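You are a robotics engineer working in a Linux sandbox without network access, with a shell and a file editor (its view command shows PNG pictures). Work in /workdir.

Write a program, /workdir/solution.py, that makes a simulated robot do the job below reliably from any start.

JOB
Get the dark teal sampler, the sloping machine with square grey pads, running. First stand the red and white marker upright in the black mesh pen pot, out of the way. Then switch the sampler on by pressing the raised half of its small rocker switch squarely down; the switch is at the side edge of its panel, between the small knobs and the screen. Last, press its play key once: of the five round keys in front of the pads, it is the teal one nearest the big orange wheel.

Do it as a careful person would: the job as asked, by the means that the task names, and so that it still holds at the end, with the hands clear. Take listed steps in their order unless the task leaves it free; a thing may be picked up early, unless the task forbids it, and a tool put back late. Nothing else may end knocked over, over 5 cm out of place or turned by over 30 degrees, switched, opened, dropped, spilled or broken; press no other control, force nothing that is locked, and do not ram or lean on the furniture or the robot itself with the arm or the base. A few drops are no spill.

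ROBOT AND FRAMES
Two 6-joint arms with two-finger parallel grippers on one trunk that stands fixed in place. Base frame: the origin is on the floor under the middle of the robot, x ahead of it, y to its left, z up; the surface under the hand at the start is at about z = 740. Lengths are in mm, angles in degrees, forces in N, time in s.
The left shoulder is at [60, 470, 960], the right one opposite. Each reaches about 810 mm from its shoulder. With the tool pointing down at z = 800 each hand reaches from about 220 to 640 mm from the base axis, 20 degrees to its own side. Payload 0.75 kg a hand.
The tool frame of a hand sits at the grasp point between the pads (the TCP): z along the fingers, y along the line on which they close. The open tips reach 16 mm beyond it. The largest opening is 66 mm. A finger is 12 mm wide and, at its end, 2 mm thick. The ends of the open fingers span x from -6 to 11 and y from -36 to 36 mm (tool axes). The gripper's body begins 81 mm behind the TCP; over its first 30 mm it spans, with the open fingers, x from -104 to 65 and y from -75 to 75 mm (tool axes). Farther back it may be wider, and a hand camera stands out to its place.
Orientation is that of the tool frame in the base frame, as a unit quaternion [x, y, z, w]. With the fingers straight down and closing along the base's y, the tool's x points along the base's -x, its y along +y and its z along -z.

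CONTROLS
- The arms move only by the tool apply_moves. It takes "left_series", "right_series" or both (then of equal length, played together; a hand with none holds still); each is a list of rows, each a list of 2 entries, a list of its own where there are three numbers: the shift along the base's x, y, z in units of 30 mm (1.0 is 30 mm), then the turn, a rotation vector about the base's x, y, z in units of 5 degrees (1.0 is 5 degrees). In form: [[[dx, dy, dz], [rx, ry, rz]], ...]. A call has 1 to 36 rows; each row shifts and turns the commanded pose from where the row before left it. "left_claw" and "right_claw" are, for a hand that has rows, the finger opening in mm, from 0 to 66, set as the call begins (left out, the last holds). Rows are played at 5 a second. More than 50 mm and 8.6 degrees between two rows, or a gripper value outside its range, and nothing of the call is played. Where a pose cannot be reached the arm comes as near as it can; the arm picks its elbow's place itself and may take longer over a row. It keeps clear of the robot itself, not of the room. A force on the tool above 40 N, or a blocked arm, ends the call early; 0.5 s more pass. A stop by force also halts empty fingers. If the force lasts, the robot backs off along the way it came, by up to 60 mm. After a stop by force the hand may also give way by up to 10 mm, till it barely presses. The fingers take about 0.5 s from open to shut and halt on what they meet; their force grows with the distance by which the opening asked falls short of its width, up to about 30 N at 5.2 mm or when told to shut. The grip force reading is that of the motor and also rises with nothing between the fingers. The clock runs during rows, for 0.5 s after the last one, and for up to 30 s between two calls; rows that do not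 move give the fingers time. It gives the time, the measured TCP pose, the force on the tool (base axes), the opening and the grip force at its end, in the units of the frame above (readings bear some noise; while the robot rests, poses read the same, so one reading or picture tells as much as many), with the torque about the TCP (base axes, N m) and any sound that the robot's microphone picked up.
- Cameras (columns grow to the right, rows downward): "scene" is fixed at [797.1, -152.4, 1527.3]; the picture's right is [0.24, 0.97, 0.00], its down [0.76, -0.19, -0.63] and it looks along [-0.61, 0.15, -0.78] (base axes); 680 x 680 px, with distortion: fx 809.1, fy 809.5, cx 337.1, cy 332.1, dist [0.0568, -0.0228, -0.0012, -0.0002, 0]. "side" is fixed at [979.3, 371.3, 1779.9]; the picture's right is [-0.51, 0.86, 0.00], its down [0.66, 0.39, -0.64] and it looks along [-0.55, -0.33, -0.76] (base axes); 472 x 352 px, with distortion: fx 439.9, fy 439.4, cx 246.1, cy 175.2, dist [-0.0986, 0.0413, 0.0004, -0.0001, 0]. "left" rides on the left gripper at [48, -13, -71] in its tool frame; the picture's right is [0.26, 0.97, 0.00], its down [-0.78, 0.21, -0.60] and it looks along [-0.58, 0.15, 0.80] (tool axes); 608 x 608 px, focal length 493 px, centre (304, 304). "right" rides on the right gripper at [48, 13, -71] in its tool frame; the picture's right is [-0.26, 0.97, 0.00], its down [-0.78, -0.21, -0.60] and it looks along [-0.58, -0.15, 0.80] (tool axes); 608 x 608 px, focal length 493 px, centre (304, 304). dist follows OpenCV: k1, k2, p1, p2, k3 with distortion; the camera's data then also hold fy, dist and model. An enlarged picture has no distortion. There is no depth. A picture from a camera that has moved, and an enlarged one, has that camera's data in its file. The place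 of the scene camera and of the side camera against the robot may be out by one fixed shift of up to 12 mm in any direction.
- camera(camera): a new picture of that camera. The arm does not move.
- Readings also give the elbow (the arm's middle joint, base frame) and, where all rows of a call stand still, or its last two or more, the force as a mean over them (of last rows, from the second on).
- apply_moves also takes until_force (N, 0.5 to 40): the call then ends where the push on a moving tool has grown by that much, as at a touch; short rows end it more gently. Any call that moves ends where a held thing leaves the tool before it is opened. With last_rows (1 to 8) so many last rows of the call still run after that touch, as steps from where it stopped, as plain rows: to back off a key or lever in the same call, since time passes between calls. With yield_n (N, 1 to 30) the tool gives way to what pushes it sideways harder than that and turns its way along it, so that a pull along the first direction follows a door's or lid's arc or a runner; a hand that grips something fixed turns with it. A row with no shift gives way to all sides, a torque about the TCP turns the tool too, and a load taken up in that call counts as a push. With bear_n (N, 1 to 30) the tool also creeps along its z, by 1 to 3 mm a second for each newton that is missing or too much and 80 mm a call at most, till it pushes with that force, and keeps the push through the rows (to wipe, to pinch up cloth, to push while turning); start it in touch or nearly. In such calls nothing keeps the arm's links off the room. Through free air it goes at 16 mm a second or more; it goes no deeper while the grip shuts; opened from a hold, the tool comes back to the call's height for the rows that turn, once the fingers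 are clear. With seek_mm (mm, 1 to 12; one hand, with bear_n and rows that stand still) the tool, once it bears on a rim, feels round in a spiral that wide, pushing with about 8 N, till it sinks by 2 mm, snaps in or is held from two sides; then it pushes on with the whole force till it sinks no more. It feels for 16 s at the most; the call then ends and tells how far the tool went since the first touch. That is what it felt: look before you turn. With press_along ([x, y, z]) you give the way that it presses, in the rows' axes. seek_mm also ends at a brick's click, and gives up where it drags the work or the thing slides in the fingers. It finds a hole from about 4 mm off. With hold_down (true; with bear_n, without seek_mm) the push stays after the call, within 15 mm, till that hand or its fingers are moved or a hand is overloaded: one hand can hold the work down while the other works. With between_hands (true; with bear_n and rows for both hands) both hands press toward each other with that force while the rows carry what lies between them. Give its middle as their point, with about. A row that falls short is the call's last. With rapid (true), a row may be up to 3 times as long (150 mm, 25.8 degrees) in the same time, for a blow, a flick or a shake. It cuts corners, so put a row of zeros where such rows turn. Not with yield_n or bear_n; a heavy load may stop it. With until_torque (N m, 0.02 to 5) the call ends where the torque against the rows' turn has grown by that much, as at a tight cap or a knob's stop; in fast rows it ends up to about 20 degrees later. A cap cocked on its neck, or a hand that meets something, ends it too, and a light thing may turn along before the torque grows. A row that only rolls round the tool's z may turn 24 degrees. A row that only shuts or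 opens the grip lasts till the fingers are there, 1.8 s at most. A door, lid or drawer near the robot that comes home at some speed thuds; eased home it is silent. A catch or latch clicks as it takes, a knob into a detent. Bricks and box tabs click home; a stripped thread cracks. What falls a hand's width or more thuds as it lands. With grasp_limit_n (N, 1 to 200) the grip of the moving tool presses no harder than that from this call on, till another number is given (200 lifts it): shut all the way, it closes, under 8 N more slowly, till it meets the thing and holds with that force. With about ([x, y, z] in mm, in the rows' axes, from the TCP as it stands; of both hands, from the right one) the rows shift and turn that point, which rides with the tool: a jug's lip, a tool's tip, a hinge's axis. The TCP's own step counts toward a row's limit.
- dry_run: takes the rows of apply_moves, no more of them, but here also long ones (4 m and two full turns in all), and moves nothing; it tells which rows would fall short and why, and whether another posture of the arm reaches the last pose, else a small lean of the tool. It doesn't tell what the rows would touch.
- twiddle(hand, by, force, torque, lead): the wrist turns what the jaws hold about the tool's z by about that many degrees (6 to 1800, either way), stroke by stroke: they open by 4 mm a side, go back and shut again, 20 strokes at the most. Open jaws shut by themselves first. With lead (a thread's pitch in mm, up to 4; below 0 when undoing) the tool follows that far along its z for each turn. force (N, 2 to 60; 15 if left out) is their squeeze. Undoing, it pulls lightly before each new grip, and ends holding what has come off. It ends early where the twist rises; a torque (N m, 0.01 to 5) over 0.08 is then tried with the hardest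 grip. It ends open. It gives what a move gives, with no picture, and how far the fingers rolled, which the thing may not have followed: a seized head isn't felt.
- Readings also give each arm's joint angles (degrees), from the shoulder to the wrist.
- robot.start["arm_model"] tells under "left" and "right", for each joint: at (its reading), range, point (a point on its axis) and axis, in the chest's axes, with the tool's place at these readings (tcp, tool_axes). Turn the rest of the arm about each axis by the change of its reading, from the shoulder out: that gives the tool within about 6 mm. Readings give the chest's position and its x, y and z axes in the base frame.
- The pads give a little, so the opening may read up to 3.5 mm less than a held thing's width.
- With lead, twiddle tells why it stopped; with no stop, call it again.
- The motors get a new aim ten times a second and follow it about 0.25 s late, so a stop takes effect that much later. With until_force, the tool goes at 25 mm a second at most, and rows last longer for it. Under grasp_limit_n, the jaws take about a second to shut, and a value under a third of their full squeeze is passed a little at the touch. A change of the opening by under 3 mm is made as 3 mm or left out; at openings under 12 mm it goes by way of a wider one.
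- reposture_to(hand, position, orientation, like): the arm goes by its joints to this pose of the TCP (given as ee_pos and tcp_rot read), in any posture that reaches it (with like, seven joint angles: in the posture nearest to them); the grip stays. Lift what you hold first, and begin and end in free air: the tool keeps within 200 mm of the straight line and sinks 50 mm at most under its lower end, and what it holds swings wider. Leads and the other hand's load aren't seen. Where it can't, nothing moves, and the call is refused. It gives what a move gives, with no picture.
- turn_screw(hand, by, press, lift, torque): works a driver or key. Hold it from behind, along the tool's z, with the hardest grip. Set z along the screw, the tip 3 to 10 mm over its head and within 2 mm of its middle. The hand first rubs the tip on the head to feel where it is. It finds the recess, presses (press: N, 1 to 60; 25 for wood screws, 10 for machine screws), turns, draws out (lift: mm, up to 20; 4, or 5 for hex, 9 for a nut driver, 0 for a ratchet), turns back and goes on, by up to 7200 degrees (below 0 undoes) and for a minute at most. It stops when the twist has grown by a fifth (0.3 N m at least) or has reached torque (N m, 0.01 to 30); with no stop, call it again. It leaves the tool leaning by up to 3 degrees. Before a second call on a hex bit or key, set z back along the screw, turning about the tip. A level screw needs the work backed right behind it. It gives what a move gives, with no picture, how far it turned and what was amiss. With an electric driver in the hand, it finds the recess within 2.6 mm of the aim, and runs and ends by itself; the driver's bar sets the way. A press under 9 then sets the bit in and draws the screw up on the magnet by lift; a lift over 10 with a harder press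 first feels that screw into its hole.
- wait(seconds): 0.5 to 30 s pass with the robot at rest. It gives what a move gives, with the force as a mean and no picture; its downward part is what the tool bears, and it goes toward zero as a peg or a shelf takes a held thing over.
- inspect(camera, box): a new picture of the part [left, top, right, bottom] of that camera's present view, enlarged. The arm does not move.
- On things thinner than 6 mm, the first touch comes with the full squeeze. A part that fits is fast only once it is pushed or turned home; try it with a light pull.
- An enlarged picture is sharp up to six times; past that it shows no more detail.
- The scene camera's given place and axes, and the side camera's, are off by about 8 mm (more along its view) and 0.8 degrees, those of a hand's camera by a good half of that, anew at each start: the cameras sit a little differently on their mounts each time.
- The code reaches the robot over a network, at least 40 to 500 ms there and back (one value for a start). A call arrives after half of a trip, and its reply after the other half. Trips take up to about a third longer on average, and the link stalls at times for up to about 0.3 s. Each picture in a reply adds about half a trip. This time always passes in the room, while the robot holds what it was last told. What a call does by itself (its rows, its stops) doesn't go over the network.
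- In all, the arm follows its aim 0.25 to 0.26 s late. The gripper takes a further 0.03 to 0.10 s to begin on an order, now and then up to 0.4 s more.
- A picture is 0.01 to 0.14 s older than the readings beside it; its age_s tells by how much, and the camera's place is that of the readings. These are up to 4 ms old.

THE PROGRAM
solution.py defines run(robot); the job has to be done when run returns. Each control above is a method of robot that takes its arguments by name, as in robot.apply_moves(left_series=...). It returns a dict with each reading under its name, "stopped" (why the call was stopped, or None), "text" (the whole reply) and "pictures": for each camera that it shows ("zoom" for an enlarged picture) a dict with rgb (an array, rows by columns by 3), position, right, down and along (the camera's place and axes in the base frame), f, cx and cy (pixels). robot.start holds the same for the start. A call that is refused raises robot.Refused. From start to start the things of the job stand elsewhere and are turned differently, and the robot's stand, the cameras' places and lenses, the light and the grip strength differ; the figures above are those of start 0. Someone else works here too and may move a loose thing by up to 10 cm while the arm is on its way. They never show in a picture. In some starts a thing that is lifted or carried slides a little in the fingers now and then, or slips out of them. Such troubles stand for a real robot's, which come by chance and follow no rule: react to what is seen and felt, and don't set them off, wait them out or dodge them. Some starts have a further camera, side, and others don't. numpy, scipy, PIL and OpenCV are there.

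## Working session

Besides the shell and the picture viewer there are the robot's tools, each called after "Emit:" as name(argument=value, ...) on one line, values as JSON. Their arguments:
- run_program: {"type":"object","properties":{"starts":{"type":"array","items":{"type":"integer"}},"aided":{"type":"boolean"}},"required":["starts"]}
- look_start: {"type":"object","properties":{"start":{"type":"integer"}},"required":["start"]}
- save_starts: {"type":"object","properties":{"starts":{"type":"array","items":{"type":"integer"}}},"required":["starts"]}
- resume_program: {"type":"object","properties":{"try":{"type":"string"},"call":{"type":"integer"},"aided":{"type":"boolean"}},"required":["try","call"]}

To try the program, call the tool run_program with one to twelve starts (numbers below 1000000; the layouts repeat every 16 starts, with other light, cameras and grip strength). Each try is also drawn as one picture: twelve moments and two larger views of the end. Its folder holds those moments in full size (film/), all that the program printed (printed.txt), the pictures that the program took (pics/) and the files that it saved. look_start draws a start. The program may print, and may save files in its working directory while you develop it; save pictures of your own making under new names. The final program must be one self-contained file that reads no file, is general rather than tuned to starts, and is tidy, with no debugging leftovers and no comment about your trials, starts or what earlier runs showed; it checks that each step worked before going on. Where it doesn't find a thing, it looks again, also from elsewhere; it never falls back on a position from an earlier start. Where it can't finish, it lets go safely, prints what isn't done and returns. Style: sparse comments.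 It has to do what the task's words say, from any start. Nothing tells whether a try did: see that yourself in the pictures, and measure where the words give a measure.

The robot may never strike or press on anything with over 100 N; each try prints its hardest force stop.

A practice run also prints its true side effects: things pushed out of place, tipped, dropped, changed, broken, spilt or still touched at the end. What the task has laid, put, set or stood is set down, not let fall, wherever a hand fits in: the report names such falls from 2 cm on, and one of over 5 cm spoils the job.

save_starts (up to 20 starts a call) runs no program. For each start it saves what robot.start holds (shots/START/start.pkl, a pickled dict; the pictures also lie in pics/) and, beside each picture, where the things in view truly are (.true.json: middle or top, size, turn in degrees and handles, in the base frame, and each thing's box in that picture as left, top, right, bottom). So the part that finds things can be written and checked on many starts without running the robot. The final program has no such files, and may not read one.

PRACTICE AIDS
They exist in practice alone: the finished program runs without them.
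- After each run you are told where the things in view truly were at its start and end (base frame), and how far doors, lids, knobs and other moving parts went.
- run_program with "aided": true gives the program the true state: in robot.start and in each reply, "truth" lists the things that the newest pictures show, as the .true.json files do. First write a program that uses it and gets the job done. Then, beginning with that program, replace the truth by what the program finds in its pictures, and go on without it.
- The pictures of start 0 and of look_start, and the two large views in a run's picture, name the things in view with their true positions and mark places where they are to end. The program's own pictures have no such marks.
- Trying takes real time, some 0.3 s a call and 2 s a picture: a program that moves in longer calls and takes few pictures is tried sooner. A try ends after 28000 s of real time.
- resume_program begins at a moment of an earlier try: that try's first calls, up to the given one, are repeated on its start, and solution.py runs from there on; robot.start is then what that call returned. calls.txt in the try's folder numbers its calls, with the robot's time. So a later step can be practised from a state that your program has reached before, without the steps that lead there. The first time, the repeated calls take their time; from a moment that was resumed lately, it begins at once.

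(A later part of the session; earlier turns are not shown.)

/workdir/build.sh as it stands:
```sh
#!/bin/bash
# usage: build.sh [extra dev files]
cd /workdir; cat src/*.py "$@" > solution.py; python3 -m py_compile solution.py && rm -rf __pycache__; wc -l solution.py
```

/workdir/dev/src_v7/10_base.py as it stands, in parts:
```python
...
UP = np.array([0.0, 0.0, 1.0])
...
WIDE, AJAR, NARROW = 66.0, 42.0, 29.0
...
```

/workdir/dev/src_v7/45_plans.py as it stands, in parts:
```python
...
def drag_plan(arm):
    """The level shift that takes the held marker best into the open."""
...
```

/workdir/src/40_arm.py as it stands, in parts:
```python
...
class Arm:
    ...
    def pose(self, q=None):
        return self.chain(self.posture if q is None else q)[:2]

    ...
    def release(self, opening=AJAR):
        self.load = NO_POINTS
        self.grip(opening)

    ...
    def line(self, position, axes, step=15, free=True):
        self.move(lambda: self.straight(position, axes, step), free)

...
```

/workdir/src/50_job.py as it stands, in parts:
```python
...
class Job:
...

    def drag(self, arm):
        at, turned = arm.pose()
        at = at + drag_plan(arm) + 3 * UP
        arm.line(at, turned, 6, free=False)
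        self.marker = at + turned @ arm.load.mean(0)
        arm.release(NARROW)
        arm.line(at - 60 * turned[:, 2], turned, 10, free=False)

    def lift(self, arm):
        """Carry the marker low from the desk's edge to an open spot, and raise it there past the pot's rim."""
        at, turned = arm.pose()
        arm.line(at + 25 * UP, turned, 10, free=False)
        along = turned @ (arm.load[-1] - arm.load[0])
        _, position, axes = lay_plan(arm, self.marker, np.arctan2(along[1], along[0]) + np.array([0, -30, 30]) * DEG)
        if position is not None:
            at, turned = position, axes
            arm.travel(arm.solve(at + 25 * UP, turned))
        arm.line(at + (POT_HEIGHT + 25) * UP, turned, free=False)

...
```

Emit:
run_program(starts=[272,280,282,285,286,287], aided=true)

```text
start 272: the program ran to its end; ended at 182 s after 63 calls; force stops 0; side effects: none; picture: runs/051_start272/film.png
truly, at the start (base frame, mm): marker pen middle [245.0, 64.0, 749.0], turned -83.0 degrees; pen pot top [332.0, 196.0, 744.0], turned 130.0 degrees; sampler power switch middle [568.0, 17.0, 822.0], turned to -12.0 degrees (shut -12.0, open 12.0); sampler play key middle [514.0, -196.0, 807.0], slid to -0.0 (shut 0.0, open 2.0); pen pot middle [332.0, 196.0, 789.0], turned 130.0 degrees; sampler bar key middle [466.0, -96.0, 806.0], slid to -0.0 (shut 0.0, open 2.0); sampler step key middle [475.0, -116.0, 806.0], slid to -0.0 (shut 0.0, open 2.0); sampler tap key middle [485.0, -135.0, 806.0], slid to -0.0 (shut 0.0, open 2.0); sampler tempo wheel middle [464.0, -50.0, 814.0], turned to 90.0 degrees (shut 0.0, open 270.0); sampler undo key middle [494.0, -155.0, 806.0], slid to -0.0 (shut 0.0, open 2.0); sampler loop key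 middle [490.0, -85.0, 808.0], slid to -0.0 (shut 0.0, open 2.0); sampler song key middle [499.0, -105.0, 808.0], slid to -0.0 (shut 0.0, open 2.0); sampler trim key middle [508.0, -125.0, 808.0], slid to -0.0 (shut 0.0, open 2.0); drinking glass middle [466.0, 236.0, 799.0], turned -90.0 degrees; sampler load key middle [517.0, -144.0, 808.0], slid to -0.0 (shut 0.0, open 2.0); sampler record gain knob middle [513.0, -8.0, 823.0], turned to 135.0 degrees (shut 0.0, open 270.0)
truly, at the end (base frame, mm): marker pen middle [333.0, 199.0, 811.0], turned 119.0 degrees; pen pot top [332.0, 196.0, 744.0], turned 130.0 degrees; sampler power switch middle [568.0, 17.0, 822.0], turned to -12.0 degrees (shut -12.0, open 12.0); sampler play key middle [514.0, -196.0, 807.0], slid to -0.0 (shut 0.0, open 2.0); computer mouse scroll wheel middle [342.0, 371.0, 767.0], turned to -0.0 degrees (shut 0.0, open 360.0); computer mouse middle [315.0, 369.0, 761.0], turned -92.0 degrees; charging pad middle [412.0, 450.0, 745.0], turned -90.0 degrees; computer keyboard enter key middle [306.0, 604.0, 750.0], slid to -0.0 (shut 0.0, open 2.0); midi keyboard middle d key middle [576.0, 428.0, 794.0], turned to -0.0 degrees (shut 0.0, open 3.0); pad controller pad eleven middle [468.0, -604.0, 762.0], slid to -0.0 (shut 0.0, open 2.0); drinking glass middle [466.0, 236.0, 799.0], turned -90.0 degrees; midi keyboard tenor a key middle [581.0, 498.0, 794.0], turned to -0.0 degrees (shut 0.0, open 3.0); midi keyboard middle c key middle [588.0, 453.0, 794.0], turned to -0.0 degrees (shut 0.0, open 3.0); midi keyboard tenor b key middle [587.0, 473.0, 794.0], turned to -0.0 degrees (shut 0.0, open 3.0); midi keyboard middle e key middle [588.0, 403.0, 794.0], turned to -0.0 degrees (shut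 0.0, open 3.0); midi keyboard tenor g key middle [581.0, 522.0, 794.0], turned to -0.0 degrees (shut 0.0, open 3.0)
truly, parts that move: sampler power switch turns from -12 (shut) to 12 (open) degrees: -12 at the start, -12 to -12 on the way, -12 at the end; sampler play key slides from 0 (shut) to 2 (open) mm: -0 at the start, -0 to -0 on the way, -0 at the end; sampler bar key slides from 0 (shut) to 2 (open) mm: -0 at the start, -0 to -0 on the way, -0 at the end; sampler step key slides from 0 (shut) to 2 (open) mm: -0 at the start, -0 to -0 on the way, -0 at the end; sampler tap key slides from 0 (shut) to 2 (open) mm: -0 at the start, -0 to -0 on the way, -0 at the end; sampler tempo wheel turns from 0 (shut) to 270 (open) degrees: 90 at the start, 90 to 90 on the way, 90 at the end; sampler undo key slides from 0 (shut) to 2 (open) mm: -0 at the start, -0 to -0 on the way, -0 at the end; sampler loop key slides from 0 (shut) to 2 (open) mm: -0 at the start, -0 to -0 on the way, -0 at the end
holder right
Done: the marker stands in the pot, the sampler is on and its play key was pressed.
calls 64 pics 23 cpu 13

start 280: the program ran to its end; ended at 177 s after 62 calls; force stops 0; side effects: none; picture: runs/051_start280/film.png
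truly, at the start (base frame, mm): marker pen middle [231.0, 61.0, 749.0], turned 93.0 degrees; pen pot top [278.0, 234.0, 744.0], turned 121.0 degrees; sampler power switch middle [568.0, 17.0, 822.0], turned to -12.0 degrees (shut -12.0, open 12.0); sampler play key middle [514.0, -196.0, 807.0], slid to -0.0 (shut 0.0, open 2.0); sampler tempo wheel middle [464.0, -50.0, 814.0], turned to 90.0 degrees (shut 0.0, open 270.0); sampler bar key middle [466.0, -96.0, 806.0], slid to -0.0 (shut 0.0, open 2.0); sampler step key middle [475.0, -116.0, 806.0], slid to -0.0 (shut 0.0, open 2.0); sampler loop key middle [490.0, -85.0, 808.0], slid to -0.0 (shut 0.0, open 2.0); sampler tap key middle [485.0, -135.0, 806.0], slid to -0.0 (shut 0.0, open 2.0); sampler song key middle [499.0, -105.0, 808.0], slid to -0.0 (shut 0.0, open 2.0); sampler undo key middle [494.0, -155.0, 806.0], slid to -0.0 (shut 0.0, open 2.0); sampler trim key middle [508.0, -125.0, 808.0], slid to -0.0 (shut 0.0, open 2.0); sampler record gain knob middle [513.0, -8.0, 823.0], turned to 135.0 degrees (shut 0.0, open 270.0); sampler volume knob middle [529.0, -42.0, 823.0], turned to 135.0 degrees (shut 0.0, open 270.0); sampler attack slider middle [538.0, -77.0, 820.0], slid to 8.0 (shut 0.0, open 50.0); sampler load key middle [517.0, -144.0, 808.0], slid to -0.0 (shut 0.0, open 2.0)
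truly, at the end (base frame, mm): marker pen middle [281.0, 233.0, 811.0], turned 113.0 degrees; pen pot top [278.0, 234.0, 744.0], turned 121.0 degrees; sampler power switch middle [568.0, 17.0, 822.0], turned to -12.0 degrees (shut -12.0, open 12.0); sampler play key middle [514.0, -196.0, 807.0], slid to -0.0 (shut 0.0, open 2.0); computer mouse scroll wheel middle [342.0, 371.0, 767.0], turned to -0.0 degrees (shut 0.0, open 360.0); computer mouse middle [315.0, 369.0, 761.0], turned -92.0 degrees; charging pad middle [412.0, 450.0, 745.0], turned -90.0 degrees; computer keyboard close bracket key middle [328.0, 597.0, 751.0], slid to -0.0 (shut 0.0, open 2.0); computer keyboard delete key middle [349.0, 601.0, 753.0], slid to -0.0 (shut 0.0, open 2.0); computer keyboard up key middle [287.0, 589.0, 748.0], slid to -0.0 (shut 0.0, open 2.0); computer keyboard right key middle [266.0, 585.0, 747.0], slid to -0.0 (shut 0.0, open 2.0); pen pot middle [278.0, 234.0, 789.0], turned 121.0 degrees; computer keyboard enter key middle [306.0, 604.0, 750.0], slid to -0.0 (shut 0.0, open 2.0); computer keyboard open bracket key middle [324.0, 618.0, 751.0], slid to -0.0 (shut 0.0, open 2.0); computer keyboard minus key middle [345.0, 622.0, 753.0], slid to -0.0 (shut 0.0, open 2.0); computer keyboard slash key middle [283.0, 610.0, 748.0], slid to -0.0 (shut 0.0, open 2.0)
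truly, parts that move: sampler power switch turns from -12 (shut) to 12 (open) degrees: -12 at the start, -12 to -12 on the way, -12 at the end; sampler play key slides from 0 (shut) to 2 (open) mm: -0 at the start, -0 to -0 on the way, -0 at the end; sampler tempo wheel turns from 0 (shut) to 270 (open) degrees: 90 at the start, 90 to 90 on the way, 90 at the end; sampler bar key slides from 0 (shut) to 2 (open) mm: -0 at the start, -0 to -0 on the way, -0 at the end; sampler step key slides from 0 (shut) to 2 (open) mm: -0 at the start, -0 to -0 on the way, -0 at the end; sampler loop key slides from 0 (shut) to 2 (open) mm: -0 at the start, -0 to -0 on the way, -0 at the end; sampler tap key slides from 0 (shut) to 2 (open) mm: -0 at the start, -0 to -0 on the way, -0 at the end; sampler song key slides from 0 (shut) to 2 (open) mm: -0 at the start, -0 to -0 on the way, -0 at the end
holder right
Done: the marker stands in the pot, the sampler is on and its play key was pressed.
calls 63 pics 23 cpu 13

start 282: the program ran to its end; ended at 228 s after 79 calls; force stops 0; side effects: none; picture: runs/051_start282/film.png
truly, at the start (base frame, mm): marker pen middle [278.0, 63.0, 749.0], turned 19.0 degrees; pen pot top [235.0, 211.0, 744.0], turned 51.0 degrees; sampler power switch middle [568.0, -33.0, 822.0], turned to -12.0 degrees (shut -12.0, open 12.0); sampler play key middle [514.0, -246.0, 807.0], slid to -0.0 (shut 0.0, open 2.0); pen pot middle [235.0, 211.0, 789.0], turned 51.0 degrees; sampler tempo wheel middle [464.0, -100.0, 814.0], turned to 90.0 degrees (shut 0.0, open 270.0); sampler bar key middle [466.0, -146.0, 806.0], slid to -0.0 (shut 0.0, open 2.0); drinking glass middle [466.0, 186.0, 799.0], turned -90.0 degrees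; sampler step key middle [475.0, -166.0, 806.0], slid to -0.0 (shut 0.0, open 2.0); sampler loop key middle [489.0, -135.0, 808.0], slid to -0.0 (shut 0.0, open 2.0); sampler record gain knob middle [513.0, -59.0, 823.0], turned to 135.0 degrees (shut 0.0, open 270.0); sampler tap key middle [485.0, -186.0, 806.0], slid to -0.0 (shut 0.0, open 2.0); sampler song key middle [499.0, -155.0, 808.0], slid to -0.0 (shut 0.0, open 2.0); sampler volume knob middle [529.0, -92.0, 823.0], turned to 135.0 degrees (shut 0.0, open 270.0); sampler trim key middle [508.0, -175.0, 808.0], slid to -0.0 (shut 0.0, open 2.0); sampler undo key middle [494.0, -205.0, 806.0], slid to -0.0 (shut 0.0, open 2.0)
truly, at the end (base frame, mm): marker pen middle [229.0, 227.0, 810.0], turned 102.0 degrees; pen pot top [235.0, 211.0, 744.0], turned 51.0 degrees; sampler power switch middle [568.0, -33.0, 822.0], turned to -12.0 degrees (shut -12.0, open 12.0); sampler play key middle [514.0, -246.0, 807.0], slid to -0.0 (shut 0.0, open 2.0); computer mouse scroll wheel middle [342.0, 320.0, 767.0], turned to -0.0 degrees (shut 0.0, open 360.0); computer keyboard enter key middle [306.0, 554.0, 750.0], slid to -0.0 (shut 0.0, open 2.0); charging pad middle [412.0, 400.0, 745.0], turned -90.0 degrees; computer mouse middle [315.0, 319.0, 761.0], turned -92.0 degrees; sampler save key middle [564.0, -355.0, 807.0], slid to -0.0 (shut 0.0, open 2.0); sampler record key middle [547.0, -318.0, 807.0], slid to -0.0 (shut 0.0, open 2.0); sampler erase key middle [581.0, -391.0, 807.0], slid to -0.0 (shut 0.0, open 2.0); sampler stop key middle [531.0, -282.0, 807.0], slid to -0.0 (shut 0.0, open 2.0); midi keyboard tenor a key middle [581.0, 448.0, 794.0], turned to -0.0 degrees (shut 0.0, open 3.0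); midi keyboard tenor g key middle [581.0, 472.0, 794.0], turned to -0.0 degrees (shut 0.0, open 3.0); midi keyboard middle d key middle [576.0, 378.0, 794.0], turned to -0.0 degrees (shut 0.0, open 3.0); midi keyboard tenor b key middle [587.0, 423.0, 794.0], turned to -0.0 degrees (shut 0.0, open 3.0)
truly, parts that move: sampler power switch turns from -12 (shut) to 12 (open) degrees: -12 at the start, -12 to -12 on the way, -12 at the end; sampler play key slides from 0 (shut) to 2 (open) mm: -0 at the start, -0 to -0 on the way, -0 at the end; sampler tempo wheel turns from 0 (shut) to 270 (open) degrees: 90 at the start, 90 to 90 on the way, 90 at the end; sampler bar key slides from 0 (shut) to 2 (open) mm: -0 at the start, -0 to -0 on the way, -0 at the end; sampler step key slides from 0 (shut) to 2 (open) mm: -0 at the start, -0 to -0 on the way, -0 at the end; sampler loop key slides from 0 (shut) to 2 (open) mm: -0 at the start, -0 to -0 on the way, -0 at the end; sampler record gain knob turns from 0 (shut) to 270 (open) degrees: 135 at the start, 135 to 135 on the way, 135 at the end; sampler tap key slides from 0 (shut) to 2 (open) mm: -0 at the start, -0 to -0 on the way, -0 at the end
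holder right
Done: the marker stands in the pot, the sampler is on and its play key was pressed.
calls 80 pics 28 cpu 15

start 285: the program ran to its end; ended at 201 s after 70 calls; force stops 0; side effects: none; picture: runs/051_start285/film.png
truly, at the start (base frame, mm): marker pen middle [351.0, 47.0, 749.0], turned -10.0 degrees; pen pot top [411.0, 141.0, 744.0], turned 76.0 degrees; sampler power switch middle [618.0, -33.0, 822.0], turned to -12.0 degrees (shut -12.0, open 12.0); sampler play key middle [564.0, -246.0, 807.0], slid to -0.0 (shut 0.0, open 2.0); sampler bar key middle [516.0, -146.0, 806.0], slid to -0.0 (shut 0.0, open 2.0); sampler step key middle [525.0, -166.0, 806.0], slid to -0.0 (shut 0.0, open 2.0); sampler tap key middle [535.0, -186.0, 806.0], slid to -0.0 (shut 0.0, open 2.0); sampler tempo wheel middle [514.0, -100.0, 814.0], turned to 90.0 degrees (shut 0.0, open 270.0); sampler undo key middle [544.0, -206.0, 806.0], slid to -0.0 (shut 0.0, open 2.0); sampler loop key middle [539.0, -135.0, 808.0], slid to -0.0 (shut 0.0, open 2.0); sampler song key middle [549.0, -155.0, 808.0], slid to -0.0 (shut 0.0, open 2.0); sampler trim key middle [558.0, -175.0, 808.0], slid to -0.0 (shut 0.0, open 2.0); sampler load key middle [567.0, -195.0, 808.0], slid to -0.0 (shut 0.0, open 2.0); sampler decay slider middle [595.0, -152.0, 819.0], slid to 4.0 (shut 0.0, open 50.0); sampler attack slider middle [588.0, -127.0, 820.0], slid to 8.0 (shut 0.0, open 50.0); sampler stop key middle [581.0, -282.0, 807.0], slid to -0.0 (shut 0.0, open 2.0)
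truly, at the end (base frame, mm): marker pen middle [426.0, 156.0, 811.0], turned -115.0 degrees; pen pot top [411.0, 141.0, 744.0], turned 76.0 degrees; sampler power switch middle [618.0, -33.0, 822.0], turned to -12.0 degrees (shut -12.0, open 12.0); sampler play key middle [564.0, -246.0, 807.0], slid to -0.0 (shut 0.0, open 2.0); computer mouse scroll wheel middle [392.0, 320.0, 767.0], turned to -0.0 degrees (shut 0.0, open 360.0); computer mouse middle [365.0, 319.0, 761.0], turned -92.0 degrees; charging pad middle [462.0, 400.0, 745.0], turned -90.0 degrees; computer keyboard middle [333.0, 670.0, 746.0], turned -79.0 degrees; sampler record key middle [597.0, -318.0, 807.0], slid to -0.0 (shut 0.0, open 2.0); computer keyboard space key middle [289.0, 672.0, 747.0], slid to -0.0 (shut 0.0, open 2.0); sampler save key middle [614.0, -355.0, 807.0], slid to -0.0 (shut 0.0, open 2.0); sampler stop key middle [581.0, -282.0, 807.0], slid to -0.0 (shut 0.0, open 2.0); midi keyboard tenor a key middle [631.0, 448.0, 794.0], turned to -0.0 degrees (shut 0.0, open 3.0); sampler erase key middle [631.0, -391.0, 807.0], slid to -0.0 (shut 0.0, open 2.0); midi keyboard tenor g key middle [631.0, 472.0, 794.0], turned to -0.0 degrees (shut 0.0, open 3.0); midi keyboard tenor b key middle [637.0, 423.0, 794.0], turned to -0.0 degrees (shut 0.0, open 3.0)
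truly, parts that move: sampler power switch turns from -12 (shut) to 12 (open) degrees: -12 at the start, -12 to -12 on the way, -12 at the end; sampler play key slides from 0 (shut) to 2 (open) mm: -0 at the start, -0 to -0 on the way, -0 at the end; sampler bar key slides from 0 (shut) to 2 (open) mm: -0 at the start, -0 to -0 on the way, -0 at the end; sampler step key slides from 0 (shut) to 2 (open) mm: -0 at the start, -0 to -0 on the way, -0 at the end; sampler tap key slides from 0 (shut) to 2 (open) mm: -0 at the start, -0 to -0 on the way, -0 at the end; sampler tempo wheel turns from 0 (shut) to 270 (open) degrees: 90 at the start, 90 to 90 on the way, 90 at the end; sampler undo key slides from 0 (shut) to 2 (open) mm: -0 at the start, -0 to -0 on the way, -0 at the end; sampler loop key slides from 0 (shut) to 2 (open) mm: -0 at the start, -0 to -0 on the way, -0 at the end
holder right
Done: the marker stands in the pot, the sampler is on and its play key was pressed.
calls 71 pics 25 cpu 14

start 286: the program ran to its end; ended at 195 s after 63 calls; force stops 0; side effects: none; picture: runs/051_start286/film.png
truly, at the start (base frame, mm): marker pen middle [277.0, 17.0, 749.0], turned 55.0 degrees; pen pot top [310.0, 177.0, 744.0], turned 7.0 degrees; sampler power switch middle [568.0, -33.0, 822.0], turned to -12.0 degrees (shut -12.0, open 12.0); sampler play key middle [514.0, -246.0, 807.0], slid to -0.0 (shut 0.0, open 2.0); pen pot middle [310.0, 177.0, 789.0], turned 7.0 degrees; drinking glass middle [466.0, 186.0, 799.0], turned -90.0 degrees; sampler record gain knob middle [513.0, -58.0, 823.0], turned to 135.0 degrees (shut 0.0, open 270.0); sampler tempo wheel middle [464.0, -100.0, 814.0], turned to 90.0 degrees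 (shut 0.0, open 270.0); sampler bar key middle [466.0, -146.0, 806.0], slid to -0.0 (shut 0.0, open 2.0); sampler step key middle [475.0, -166.0, 806.0], slid to -0.0 (shut 0.0, open 2.0); sampler tap key middle [485.0, -185.0, 806.0], slid to -0.0 (shut 0.0, open 2.0); sampler loop key middle [490.0, -135.0, 808.0], slid to -0.0 (shut 0.0, open 2.0); sampler song key middle [499.0, -155.0, 808.0], slid to -0.0 (shut 0.0, open 2.0); sampler undo key middle [494.0, -205.0, 806.0], slid to -0.0 (shut 0.0, open 2.0); sampler trim key middle [508.0, -175.0, 808.0], slid to -0.0 (shut 0.0, open 2.0); sampler volume knob middle [529.0, -92.0, 823.0], turned to 135.0 degrees (shut 0.0, open 270.0)
truly, at the end (base frame, mm): marker pen middle [306.0, 199.0, 812.0], turned -78.0 degrees; pen pot top [310.0, 178.0, 744.0], turned 7.0 degrees; sampler power switch middle [568.0, -33.0, 822.0], turned to -12.0 degrees (shut -12.0, open 12.0); sampler play key middle [514.0, -246.0, 807.0], slid to -0.0 (shut 0.0, open 2.0); computer mouse scroll wheel middle [342.0, 321.0, 767.0], turned to -0.0 degrees (shut 0.0, open 360.0); computer mouse middle [315.0, 319.0, 761.0], turned -92.0 degrees; charging pad middle [412.0, 400.0, 745.0], turned -90.0 degrees; computer keyboard enter key middle [306.0, 554.0, 750.0], slid to -0.0 (shut 0.0, open 2.0); midi keyboard tenor a key middle [581.0, 448.0, 794.0], turned to -0.0 degrees (shut 0.0, open 3.0); midi keyboard tenor g key middle [581.0, 472.0, 794.0], turned to -0.0 degrees (shut 0.0, open 3.0); midi keyboard middle d key middle [576.0, 378.0, 794.0], turned to -0.0 degrees (shut 0.0, open 3.0); midi keyboard tenor b key middle [587.0, 423.0, 794.0], turned to -0.0 degrees (shut 0.0, open 3.0); midi keyboard middle c key middle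 [588.0, 403.0, 794.0], turned to -0.0 degrees (shut 0.0, open 3.0); sampler erase key middle [581.0, -391.0, 807.0], slid to -0.0 (shut 0.0, open 2.0); midi keyboard tenor f key middle [587.0, 497.0, 794.0], turned to -0.0 degrees (shut 0.0, open 3.0); sampler stop key middle [531.0, -282.0, 807.0], slid to -0.0 (shut 0.0, open 2.0)
truly, parts that move: sampler power switch turns from -12 (shut) to 12 (open) degrees: -12 at the start, -12 to -12 on the way, -12 at the end; sampler play key slides from 0 (shut) to 2 (open) mm: -0 at the start, -0 to -0 on the way, -0 at the end; sampler record gain knob turns from 0 (shut) to 270 (open) degrees: 135 at the start, 135 to 135 on the way, 135 at the end; sampler tempo wheel turns from 0 (shut) to 270 (open) degrees: 90 at the start, 90 to 90 on the way, 90 at the end; sampler bar key slides from 0 (shut) to 2 (open) mm: -0 at the start, -0 to -0 on the way, -0 at the end; sampler step key slides from 0 (shut) to 2 (open) mm: -0 at the start, -0 to -0 on the way, -0 at the end; sampler tap key slides from 0 (shut) to 2 (open) mm: -0 at the start, -0 to -0 on the way, -0 at the end; sampler loop key slides from 0 (shut) to 2 (open) mm: -0 at the start, -0 to -0 on the way, -0 at the end
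holder right
Done: the marker stands in the pot, the sampler is on and its play key was pressed.
calls 64 pics 23 cpu 14

start 287: the program ran to its end; ended at 177 s after 62 calls; force stops 0; side effects: none; picture: runs/051_start287/film.png
truly, at the start (base frame, mm): marker pen middle [360.0, 39.0, 749.0], turned 45.0 degrees; pen pot top [317.0, 171.0, 744.0], turned 175.0 degrees; sampler power switch middle [618.0, -33.0, 822.0], turned to -12.0 degrees (shut -12.0, open 12.0); sampler play key middle [564.0, -246.0, 807.0], slid to -0.0 (shut 0.0, open 2.0); sampler bar key middle [516.0, -146.0, 806.0], slid to -0.0 (shut 0.0, open 2.0); sampler step key middle [525.0, -166.0, 806.0], slid to -0.0 (shut 0.0, open 2.0); sampler tempo wheel middle [514.0, -100.0, 814.0], turned to 90.0 degrees (shut 0.0, open 270.0); sampler tap key middle [535.0, -186.0, 806.0], slid to -0.0 (shut 0.0, open 2.0); sampler undo key middle [544.0, -206.0, 806.0], slid to -0.0 (shut 0.0, open 2.0); sampler loop key middle [539.0, -135.0, 808.0], slid to -0.0 (shut 0.0, open 2.0); sampler song key middle [549.0, -155.0, 808.0], slid to -0.0 (shut 0.0, open 2.0); sampler trim key middle [558.0, -175.0, 808.0], slid to -0.0 (shut 0.0, open 2.0); sampler load key middle [567.0, -195.0, 808.0], slid to -0.0 (shut 0.0, open 2.0); sampler attack slider middle [588.0, -127.0, 820.0], slid to 8.0 (shut 0.0, open 50.0); sampler decay slider middle [595.0, -152.0, 819.0], slid to 4.0 (shut 0.0, open 50.0); sampler volume knob middle [579.0, -92.0, 823.0], turned to 135.0 degrees (shut 0.0, open 270.0)
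truly, at the end (base frame, mm): marker pen middle [317.0, 169.0, 811.0], turned 108.0 degrees; sampler power switch middle [618.0, -33.0, 822.0], turned to -12.0 degrees (shut -12.0, open 12.0); sampler play key middle [564.0, -246.0, 807.0], slid to -0.0 (shut 0.0, open 2.0); computer mouse scroll wheel middle [392.0, 320.0, 767.0], turned to -0.0 degrees (shut 0.0, open 360.0); computer keyboard up key middle [337.0, 539.0, 748.0], slid to -0.0 (shut 0.0, open 2.0); computer keyboard right key middle [316.0, 535.0, 747.0], slid to -0.0 (shut 0.0, open 2.0); computer keyboard close bracket key middle [378.0, 547.0, 751.0], slid to -0.0 (shut 0.0, open 2.0); computer keyboard enter key middle [356.0, 554.0, 750.0], slid to -0.0 (shut 0.0, open 2.0); computer mouse middle [365.0, 319.0, 761.0], turned -92.0 degrees; computer keyboard slash key middle [333.0, 560.0, 748.0], slid to -0.0 (shut 0.0, open 2.0); computer keyboard delete key middle [399.0, 551.0, 753.0], slid to -0.0 (shut 0.0, open 2.0); computer keyboard down key middle [312.0, 556.0, 747.0], slid to -0.0 (shut 0.0, open 2.0); computer keyboard open bracket key middle [374.0, 568.0, 751.0], slid to -0.0 (shut 0.0, open 2.0); computer keyboard minus key middle [395.0, 572.0, 753.0], slid to -0.0 (shut 0.0, open 2.0); computer keyboard full stop key middle [329.0, 581.0, 748.0], slid to -0.0 (shut 0.0, open 2.0); computer keyboard left key middle [308.0, 577.0, 747.0], slid to -0.0 (shut 0.0, open 2.0)
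truly, parts that move: sampler power switch turns from -12 (shut) to 12 (open) degrees: -12 at the start, -12 to -12 on the way, -12 at the end; sampler play key slides from 0 (shut) to 2 (open) mm: -0 at the start, -0 to -0 on the way, -0 at the end; sampler bar key slides from 0 (shut) to 2 (open) mm: -0 at the start, -0 to -0 on the way, -0 at the end; sampler step key slides from 0 (shut) to 2 (open) mm: -0 at the start, -0 to -0 on the way, -0 at the end; sampler tempo wheel turns from 0 (shut) to 270 (open) degrees: 90 at the start, 90 to 90 on the way, 90 at the end; sampler tap key slides from 0 (shut) to 2 (open) mm: -0 at the start, -0 to -0 on the way, -0 at the end; sampler undo key slides from 0 (shut) to 2 (open) mm: -0 at the start, -0 to -0 on the way, -0 at the end; sampler loop key slides from 0 (shut) to 2 (open) mm: -0 at the start, -0 to -0 on the way, -0 at the end
holder right
Done: the marker stands in the pot, the sampler is on and its play key was pressed.
calls 63 pics 23 cpu 13
```

```bash
cd /workdir && python3 - <<'E'
p='src/50_job.py'; s=open(p).read()
old=s[s.index('    def drag(self, arm):'):s.index('    def lift(self, arm):')]
new='''    def drag(self, arm):
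        """Pull the marker along the desk into the open and leave it there."""
        (at, turned), shift = arm.pose(), drag_plan(arm)
        self.marker = self.marker + shift
        with suppress(Lost):
            arm.line(at + shift + 3 * UP, turned, 6, free=False)
        arm.release(NARROW)
        arm.line(arm.pose()[0] - 60 * turned[:, 2], turned, 10, free=False)

'''
s=s.replace(old,new); open(p,'w').write(s)
E
cat > dev/s9.py <<'E'
import glob,re
n=0
for f in sorted(glob.glob('/workdir/runs/*/notes.txt')):
    ps=[]
    for l in open(f):
        m=re.search(r' p \[([^\]]*)\]/(-?\d+)',l)
        if m:
            v=[float(x) for x in m.group(1).split()]
            if not ps or abs(v[0]-ps[-1][0])+abs(v[1]-ps[-1][1])>4: ps.append((v[0],v[1],l.split()[0]))
    n+=bool(ps)
    if len(ps)>1: print(f.split('/')[-2],ps)
print(n)
E
python3 dev/s9.py; grep -c "" runs/050*/notes.txt | head -3; grep -l "LOST follow" runs/0[45]*/notes.txt | wc -l; ls -d runs/0[45]*/notes.txt | wc -l
```

```text
110
runs/050_start260/notes.txt:81
runs/050_start261/notes.txt:118
runs/050_start262/notes.txt:109
11
69
```

```bash
cd /workdir && awk 'length>120' src/*.py; rm -rf dev/src_v7; cp -r src dev/src_v7; ./build.sh dev/spy.py
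```

```text
1411 solution.py
```

Emit:
run_program(starts=[400,408,410,414,406,402,404,409,416,424,426,401], aided=true)

```text
start 400: the program ran to its end; ended at 219 s after 78 calls; force stops 0; side effects: none; picture: runs/052_start400/film.png
truly, at the start (base frame, mm): marker pen middle [245.0, 64.0, 749.0], turned -83.0 degrees; pen pot top [332.0, 196.0, 744.0], turned 130.0 degrees; sampler power switch middle [568.0, 17.0, 822.0], turned to -12.0 degrees (shut -12.0, open 12.0); sampler play key middle [514.0, -196.0, 807.0], slid to -0.0 (shut 0.0, open 2.0); sampler bar key middle [466.0, -96.0, 806.0], slid to -0.0 (shut 0.0, open 2.0); sampler tempo wheel middle [464.0, -50.0, 814.0], turned to 90.0 degrees (shut 0.0, open 270.0); sampler step key middle [475.0, -116.0, 806.0], slid to -0.0 (shut 0.0, open 2.0); sampler tap key middle [485.0, -135.0, 806.0], slid to -0.0 (shut 0.0, open 2.0); sampler loop key middle [490.0, -85.0, 808.0], slid to -0.0 (shut 0.0, open 2.0); sampler undo key middle [494.0, -155.0, 806.0], slid to -0.0 (shut 0.0, open 2.0); sampler song key middle [499.0, -105.0, 808.0], slid to -0.0 (shut 0.0, open 2.0); sampler trim key middle [508.0, -125.0, 808.0], slid to -0.0 (shut 0.0, open 2.0); sampler load key middle [517.0, -144.0, 808.0], slid to -0.0 (shut 0.0, open 2.0); sampler volume knob middle [529.0, -42.0, 823.0], turned to 135.0 degrees (shut 0.0, open 270.0); sampler attack slider middle [538.0, -77.0, 820.0], slid to 8.0 (shut 0.0, open 50.0); sampler record gain knob middle [513.0, -8.0, 823.0], turned to 135.0 degrees (shut 0.0, open 270.0)
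truly, at the end (base frame, mm): marker pen middle [334.0, 197.0, 811.0], turned 90.0 degrees; pen pot top [332.0, 196.0, 744.0], turned 130.0 degrees; sampler power switch middle [568.0, 17.0, 823.0], turned to 12.0 degrees (shut -12.0, open 12.0); sampler play key middle [514.0, -196.0, 807.0], slid to -0.0 (shut 0.0, open 2.0); computer mouse scroll wheel middle [342.0, 371.0, 767.0], turned to -0.0 degrees (shut 0.0, open 360.0); computer mouse middle [315.0, 369.0, 761.0], turned -92.0 degrees; charging pad middle [412.0, 450.0, 745.0], turned -90.0 degrees; computer keyboard close bracket key middle [328.0, 597.0, 751.0], slid to -0.0 (shut 0.0, open 2.0); computer keyboard delete key middle [349.0, 601.0, 753.0], slid to -0.0 (shut 0.0, open 2.0); computer keyboard up key middle [287.0, 589.0, 748.0], slid to -0.0 (shut 0.0, open 2.0); computer keyboard right key middle [266.0, 585.0, 747.0], slid to -0.0 (shut 0.0, open 2.0); computer keyboard enter key middle [306.0, 604.0, 750.0], slid to -0.0 (shut 0.0, open 2.0); computer keyboard open bracket key middle [324.0, 618.0, 751.0], slid to -0.0 (shut 0.0, open 2.0); computer keyboard minus key middle [345.0, 622.0, 753.0], slid to -0.0 (shut 0.0, open 2.0); computer keyboard slash key middle [283.0, 610.0, 748.0], slid to -0.0 (shut 0.0, open 2.0); pad controller pad eleven middle [468.0, -604.0, 762.0], slid to -0.0 (shut 0.0, open 2.0)
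truly, parts that move: sampler power switch turns from -12 (shut) to 12 (open) degrees: -12 at the start, -12 to 12 on the way, 12 at the end; sampler play key slides from 0 (shut) to 2 (open) mm: -0 at the start, -0 to 2 on the way, -0 at the end; sampler bar key slides from 0 (shut) to 2 (open) mm: -0 at the start, -0 to -0 on the way, -0 at the end; sampler tempo wheel turns from 0 (shut) to 270 (open) degrees: 90 at the start, 90 to 90 on the way, 90 at the end; sampler step key slides from 0 (shut) to 2 (open) mm: -0 at the start, -0 to -0 on the way, -0 at the end; sampler tap key slides from 0 (shut) to 2 (open) mm: -0 at the start, -0 to -0 on the way, -0 at the end; sampler loop key slides from 0 (shut) to 2 (open) mm: -0 at the start, -0 to -0 on the way, -0 at the end; sampler undo key slides from 0 (shut) to 2 (open) mm: -0 at the start, -0 to -0 on the way, -0 at the end
press l 7 clicks 1
press r 5 clicks 1
The play key clicked once.
Done: the marker stands in the pot, the sampler is on and its play key was pressed.
calls 79 pics 22 cpu 15

start 408: the program ran to its end; ended at 209 s after 75 calls; force stops 0; side effects: none; picture: runs/052_start408/film.png
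truly, at the start (base frame, mm): marker pen middle [231.0, 61.0, 749.0], turned 93.0 degrees; pen pot top [278.0, 234.0, 744.0], turned 121.0 degrees; sampler power switch middle [568.0, 17.0, 822.0], turned to -12.0 degrees (shut -12.0, open 12.0); sampler play key middle [514.0, -196.0, 807.0], slid to -0.0 (shut 0.0, open 2.0); pen pot middle [278.0, 234.0, 789.0], turned 121.0 degrees; drinking glass middle [466.0, 236.0, 799.0], turned -90.0 degrees; sampler record gain knob middle [513.0, -8.0, 823.0], turned to 135.0 degrees (shut 0.0, open 270.0); sampler tempo wheel middle [464.0, -50.0, 814.0], turned to 90.0 degrees (shut 0.0, open 270.0); computer mouse scroll wheel middle [342.0, 371.0, 767.0], turned to -0.0 degrees (shut 0.0, open 360.0); sampler bar key middle [466.0, -96.0, 806.0], slid to -0.0 (shut 0.0, open 2.0); sampler step key middle [475.0, -116.0, 806.0], slid to -0.0 (shut 0.0, open 2.0); computer mouse middle [315.0, 369.0, 761.0], turned -92.0 degrees; sampler tap key middle [485.0, -135.0, 806.0], slid to -0.0 (shut 0.0, open 2.0); sampler loop key middle [490.0, -85.0, 808.0], slid to -0.0 (shut 0.0, open 2.0); midi keyboard high a key middle [581.0, 169.0, 794.0], turned to -0.0 degrees (shut 0.0, open 3.0); midi keyboard high g key middle [581.0, 193.0, 794.0], turned to -0.0 degrees (shut 0.0, open 3.0)
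truly, at the end (base frame, mm): marker pen middle [281.0, 254.0, 812.0], turned -104.0 degrees; pen pot top [278.0, 234.0, 744.0], turned 121.0 degrees; sampler power switch middle [568.0, 17.0, 823.0], turned to 12.0 degrees (shut -12.0, open 12.0); sampler play key middle [514.0, -196.0, 807.0], slid to -0.0 (shut 0.0, open 2.0); computer mouse scroll wheel middle [342.0, 371.0, 767.0], turned to -0.0 degrees (shut 0.0, open 360.0); computer mouse middle [315.0, 369.0, 761.0], turned -92.0 degrees; charging pad middle [412.0, 450.0, 745.0], turned -90.0 degrees; pen pot middle [278.0, 234.0, 789.0], turned 121.0 degrees; computer keyboard close bracket key middle [328.0, 597.0, 751.0], slid to -0.0 (shut 0.0, open 2.0); computer keyboard delete key middle [349.0, 601.0, 753.0], slid to -0.0 (shut 0.0, open 2.0); computer keyboard up key middle [287.0, 589.0, 748.0], slid to -0.0 (shut 0.0, open 2.0); computer keyboard right key middle [266.0, 585.0, 747.0], slid to -0.0 (shut 0.0, open 2.0); computer keyboard enter key middle [306.0, 604.0, 750.0], slid to -0.0 (shut 0.0, open 2.0); computer keyboard open bracket key middle [324.0, 618.0, 751.0], slid to -0.0 (shut 0.0, open 2.0); drinking glass middle [466.0, 236.0, 799.0], turned -90.0 degrees; computer keyboard minus key middle [345.0, 622.0, 753.0], slid to -0.0 (shut 0.0, open 2.0)
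truly, parts that move: sampler power switch turns from -12 (shut) to 12 (open) degrees: -12 at the start, -12 to 12 on the way, 12 at the end; sampler play key slides from 0 (shut) to 2 (open) mm: -0 at the start, -0 to 2 on the way, -0 at the end; sampler record gain knob turns from 0 (shut) to 270 (open) degrees: 135 at the start, 135 to 135 on the way, 135 at the end; sampler tempo wheel turns from 0 (shut) to 270 (open) degrees: 90 at the start, 90 to 90 on the way, 90 at the end; computer mouse scroll wheel turns from 0 (shut) to 360 (open) degrees: -0 at the start, -0 to -0 on the way, -0 at the end; sampler bar key slides from 0 (shut) to 2 (open) mm: -0 at the start, -0 to -0 on the way, -0 at the end; sampler step key slides from 0 (shut) to 2 (open) mm: -0 at the start, -0 to -0 on the way, -0 at the end; sampler tap key slides from 0 (shut) to 2 (open) mm: -0 at the start, -0 to -0 on the way, -0 at the end
press l 7 clicks 1
press r 5 clicks 1
The play key clicked once.
Done: the marker stands in the pot, the sampler is on and its play key was pressed.
calls 76 pics 22 cpu 15

start 410: the program ran to its end; ended at 256 s after 93 calls; force stops 0; side effects: none; picture: runs/052_start410/film.png
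truly, at the start (base frame, mm): marker pen middle [278.0, 63.0, 749.0], turned 19.0 degrees; sampler power switch middle [568.0, -33.0, 822.0], turned to -12.0 degrees (shut -12.0, open 12.0); sampler play key middle [514.0, -246.0, 807.0], slid to -0.0 (shut 0.0, open 2.0); sampler tempo wheel middle [464.0, -100.0, 814.0], turned to 90.0 degrees (shut 0.0, open 270.0); sampler bar key middle [466.0, -146.0, 806.0], slid to -0.0 (shut 0.0, open 2.0); sampler step key middle [475.0, -166.0, 806.0], slid to -0.0 (shut 0.0, open 2.0); sampler loop key middle [490.0, -135.0, 808.0], slid to -0.0 (shut 0.0, open 2.0); sampler tap key middle [485.0, -185.0, 806.0], slid to -0.0 (shut 0.0, open 2.0); sampler song key middle [499.0, -155.0, 808.0], slid to -0.0 (shut 0.0, open 2.0); drinking glass middle [466.0, 186.0, 799.0], turned -90.0 degrees; sampler record gain knob middle [513.0, -58.0, 823.0], turned to 135.0 degrees (shut 0.0, open 270.0); sampler undo key middle [494.0, -205.0, 806.0], slid to -0.0 (shut 0.0, open 2.0); sampler trim key middle [508.0, -175.0, 808.0], slid to -0.0 (shut 0.0, open 2.0); pen pot middle [235.0, 211.0, 789.0], turned 51.0 degrees; sampler volume knob middle [529.0, -92.0, 823.0], turned to 135.0 degrees (shut 0.0, open 270.0); sampler attack slider middle [538.0, -127.0, 820.0], slid to 8.0 (shut 0.0, open 50.0)
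truly, at the end (base frame, mm): marker pen middle [216.0, 201.0, 812.0], turned -150.0 degrees; pen pot top [235.0, 211.0, 744.0], turned 52.0 degrees; sampler power switch middle [568.0, -33.0, 823.0], turned to 12.0 degrees (shut -12.0, open 12.0); sampler play key middle [514.0, -246.0, 807.0], slid to -0.0 (shut 0.0, open 2.0); computer mouse scroll wheel middle [342.0, 321.0, 767.0], turned to -0.0 degrees (shut 0.0, open 360.0); computer keyboard close bracket key middle [328.0, 547.0, 751.0], slid to -0.0 (shut 0.0, open 2.0); computer keyboard delete key middle [349.0, 551.0, 753.0], slid to -0.0 (shut 0.0, open 2.0); computer keyboard up key middle [287.0, 539.0, 748.0], slid to -0.0 (shut 0.0, open 2.0); computer keyboard enter key middle [306.0, 554.0, 750.0], slid to -0.0 (shut 0.0, open 2.0); charging pad middle [412.0, 400.0, 745.0], turned -90.0 degrees; computer keyboard open bracket key middle [324.0, 568.0, 751.0], slid to -0.0 (shut 0.0, open 2.0); computer keyboard minus key middle [345.0, 572.0, 753.0], slid to -0.0 (shut 0.0, open 2.0); computer keyboard right key middle [266.0, 535.0, 747.0], slid to -0.0 (shut 0.0, open 2.0); computer mouse middle [315.0, 319.0, 761.0], turned -92.0 degrees; computer keyboard slash key middle [283.0, 560.0, 748.0], slid to -0.0 (shut 0.0, open 2.0); computer keyboard down key middle [262.0, 556.0, 747.0], slid to -0.0 (shut 0.0, open 2.0)
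truly, parts that move: sampler power switch turns from -12 (shut) to 12 (open) degrees: -12 at the start, -12 to 12 on the way, 12 at the end; sampler play key slides from 0 (shut) to 2 (open) mm: -0 at the start, -0 to 2 on the way, -0 at the end; sampler tempo wheel turns from 0 (shut) to 270 (open) degrees: 90 at the start, 90 to 90 on the way, 90 at the end; sampler bar key slides from 0 (shut) to 2 (open) mm: -0 at the start, -0 to -0 on the way, -0 at the end; sampler step key slides from 0 (shut) to 2 (open) mm: -0 at the start, -0 to -0 on the way, -0 at the end; sampler loop key slides from 0 (shut) to 2 (open) mm: -0 at the start, -0 to -0 on the way, -0 at the end; sampler tap key slides from 0 (shut) to 2 (open) mm: -0 at the start, -0 to -0 on the way, -0 at the end; sampler song key slides from 0 (shut) to 2 (open) mm: -0 at the start, -0 to -0 on the way, -0 at the end
press r 7 clicks 1
press r 5 clicks 1
The play key clicked once.
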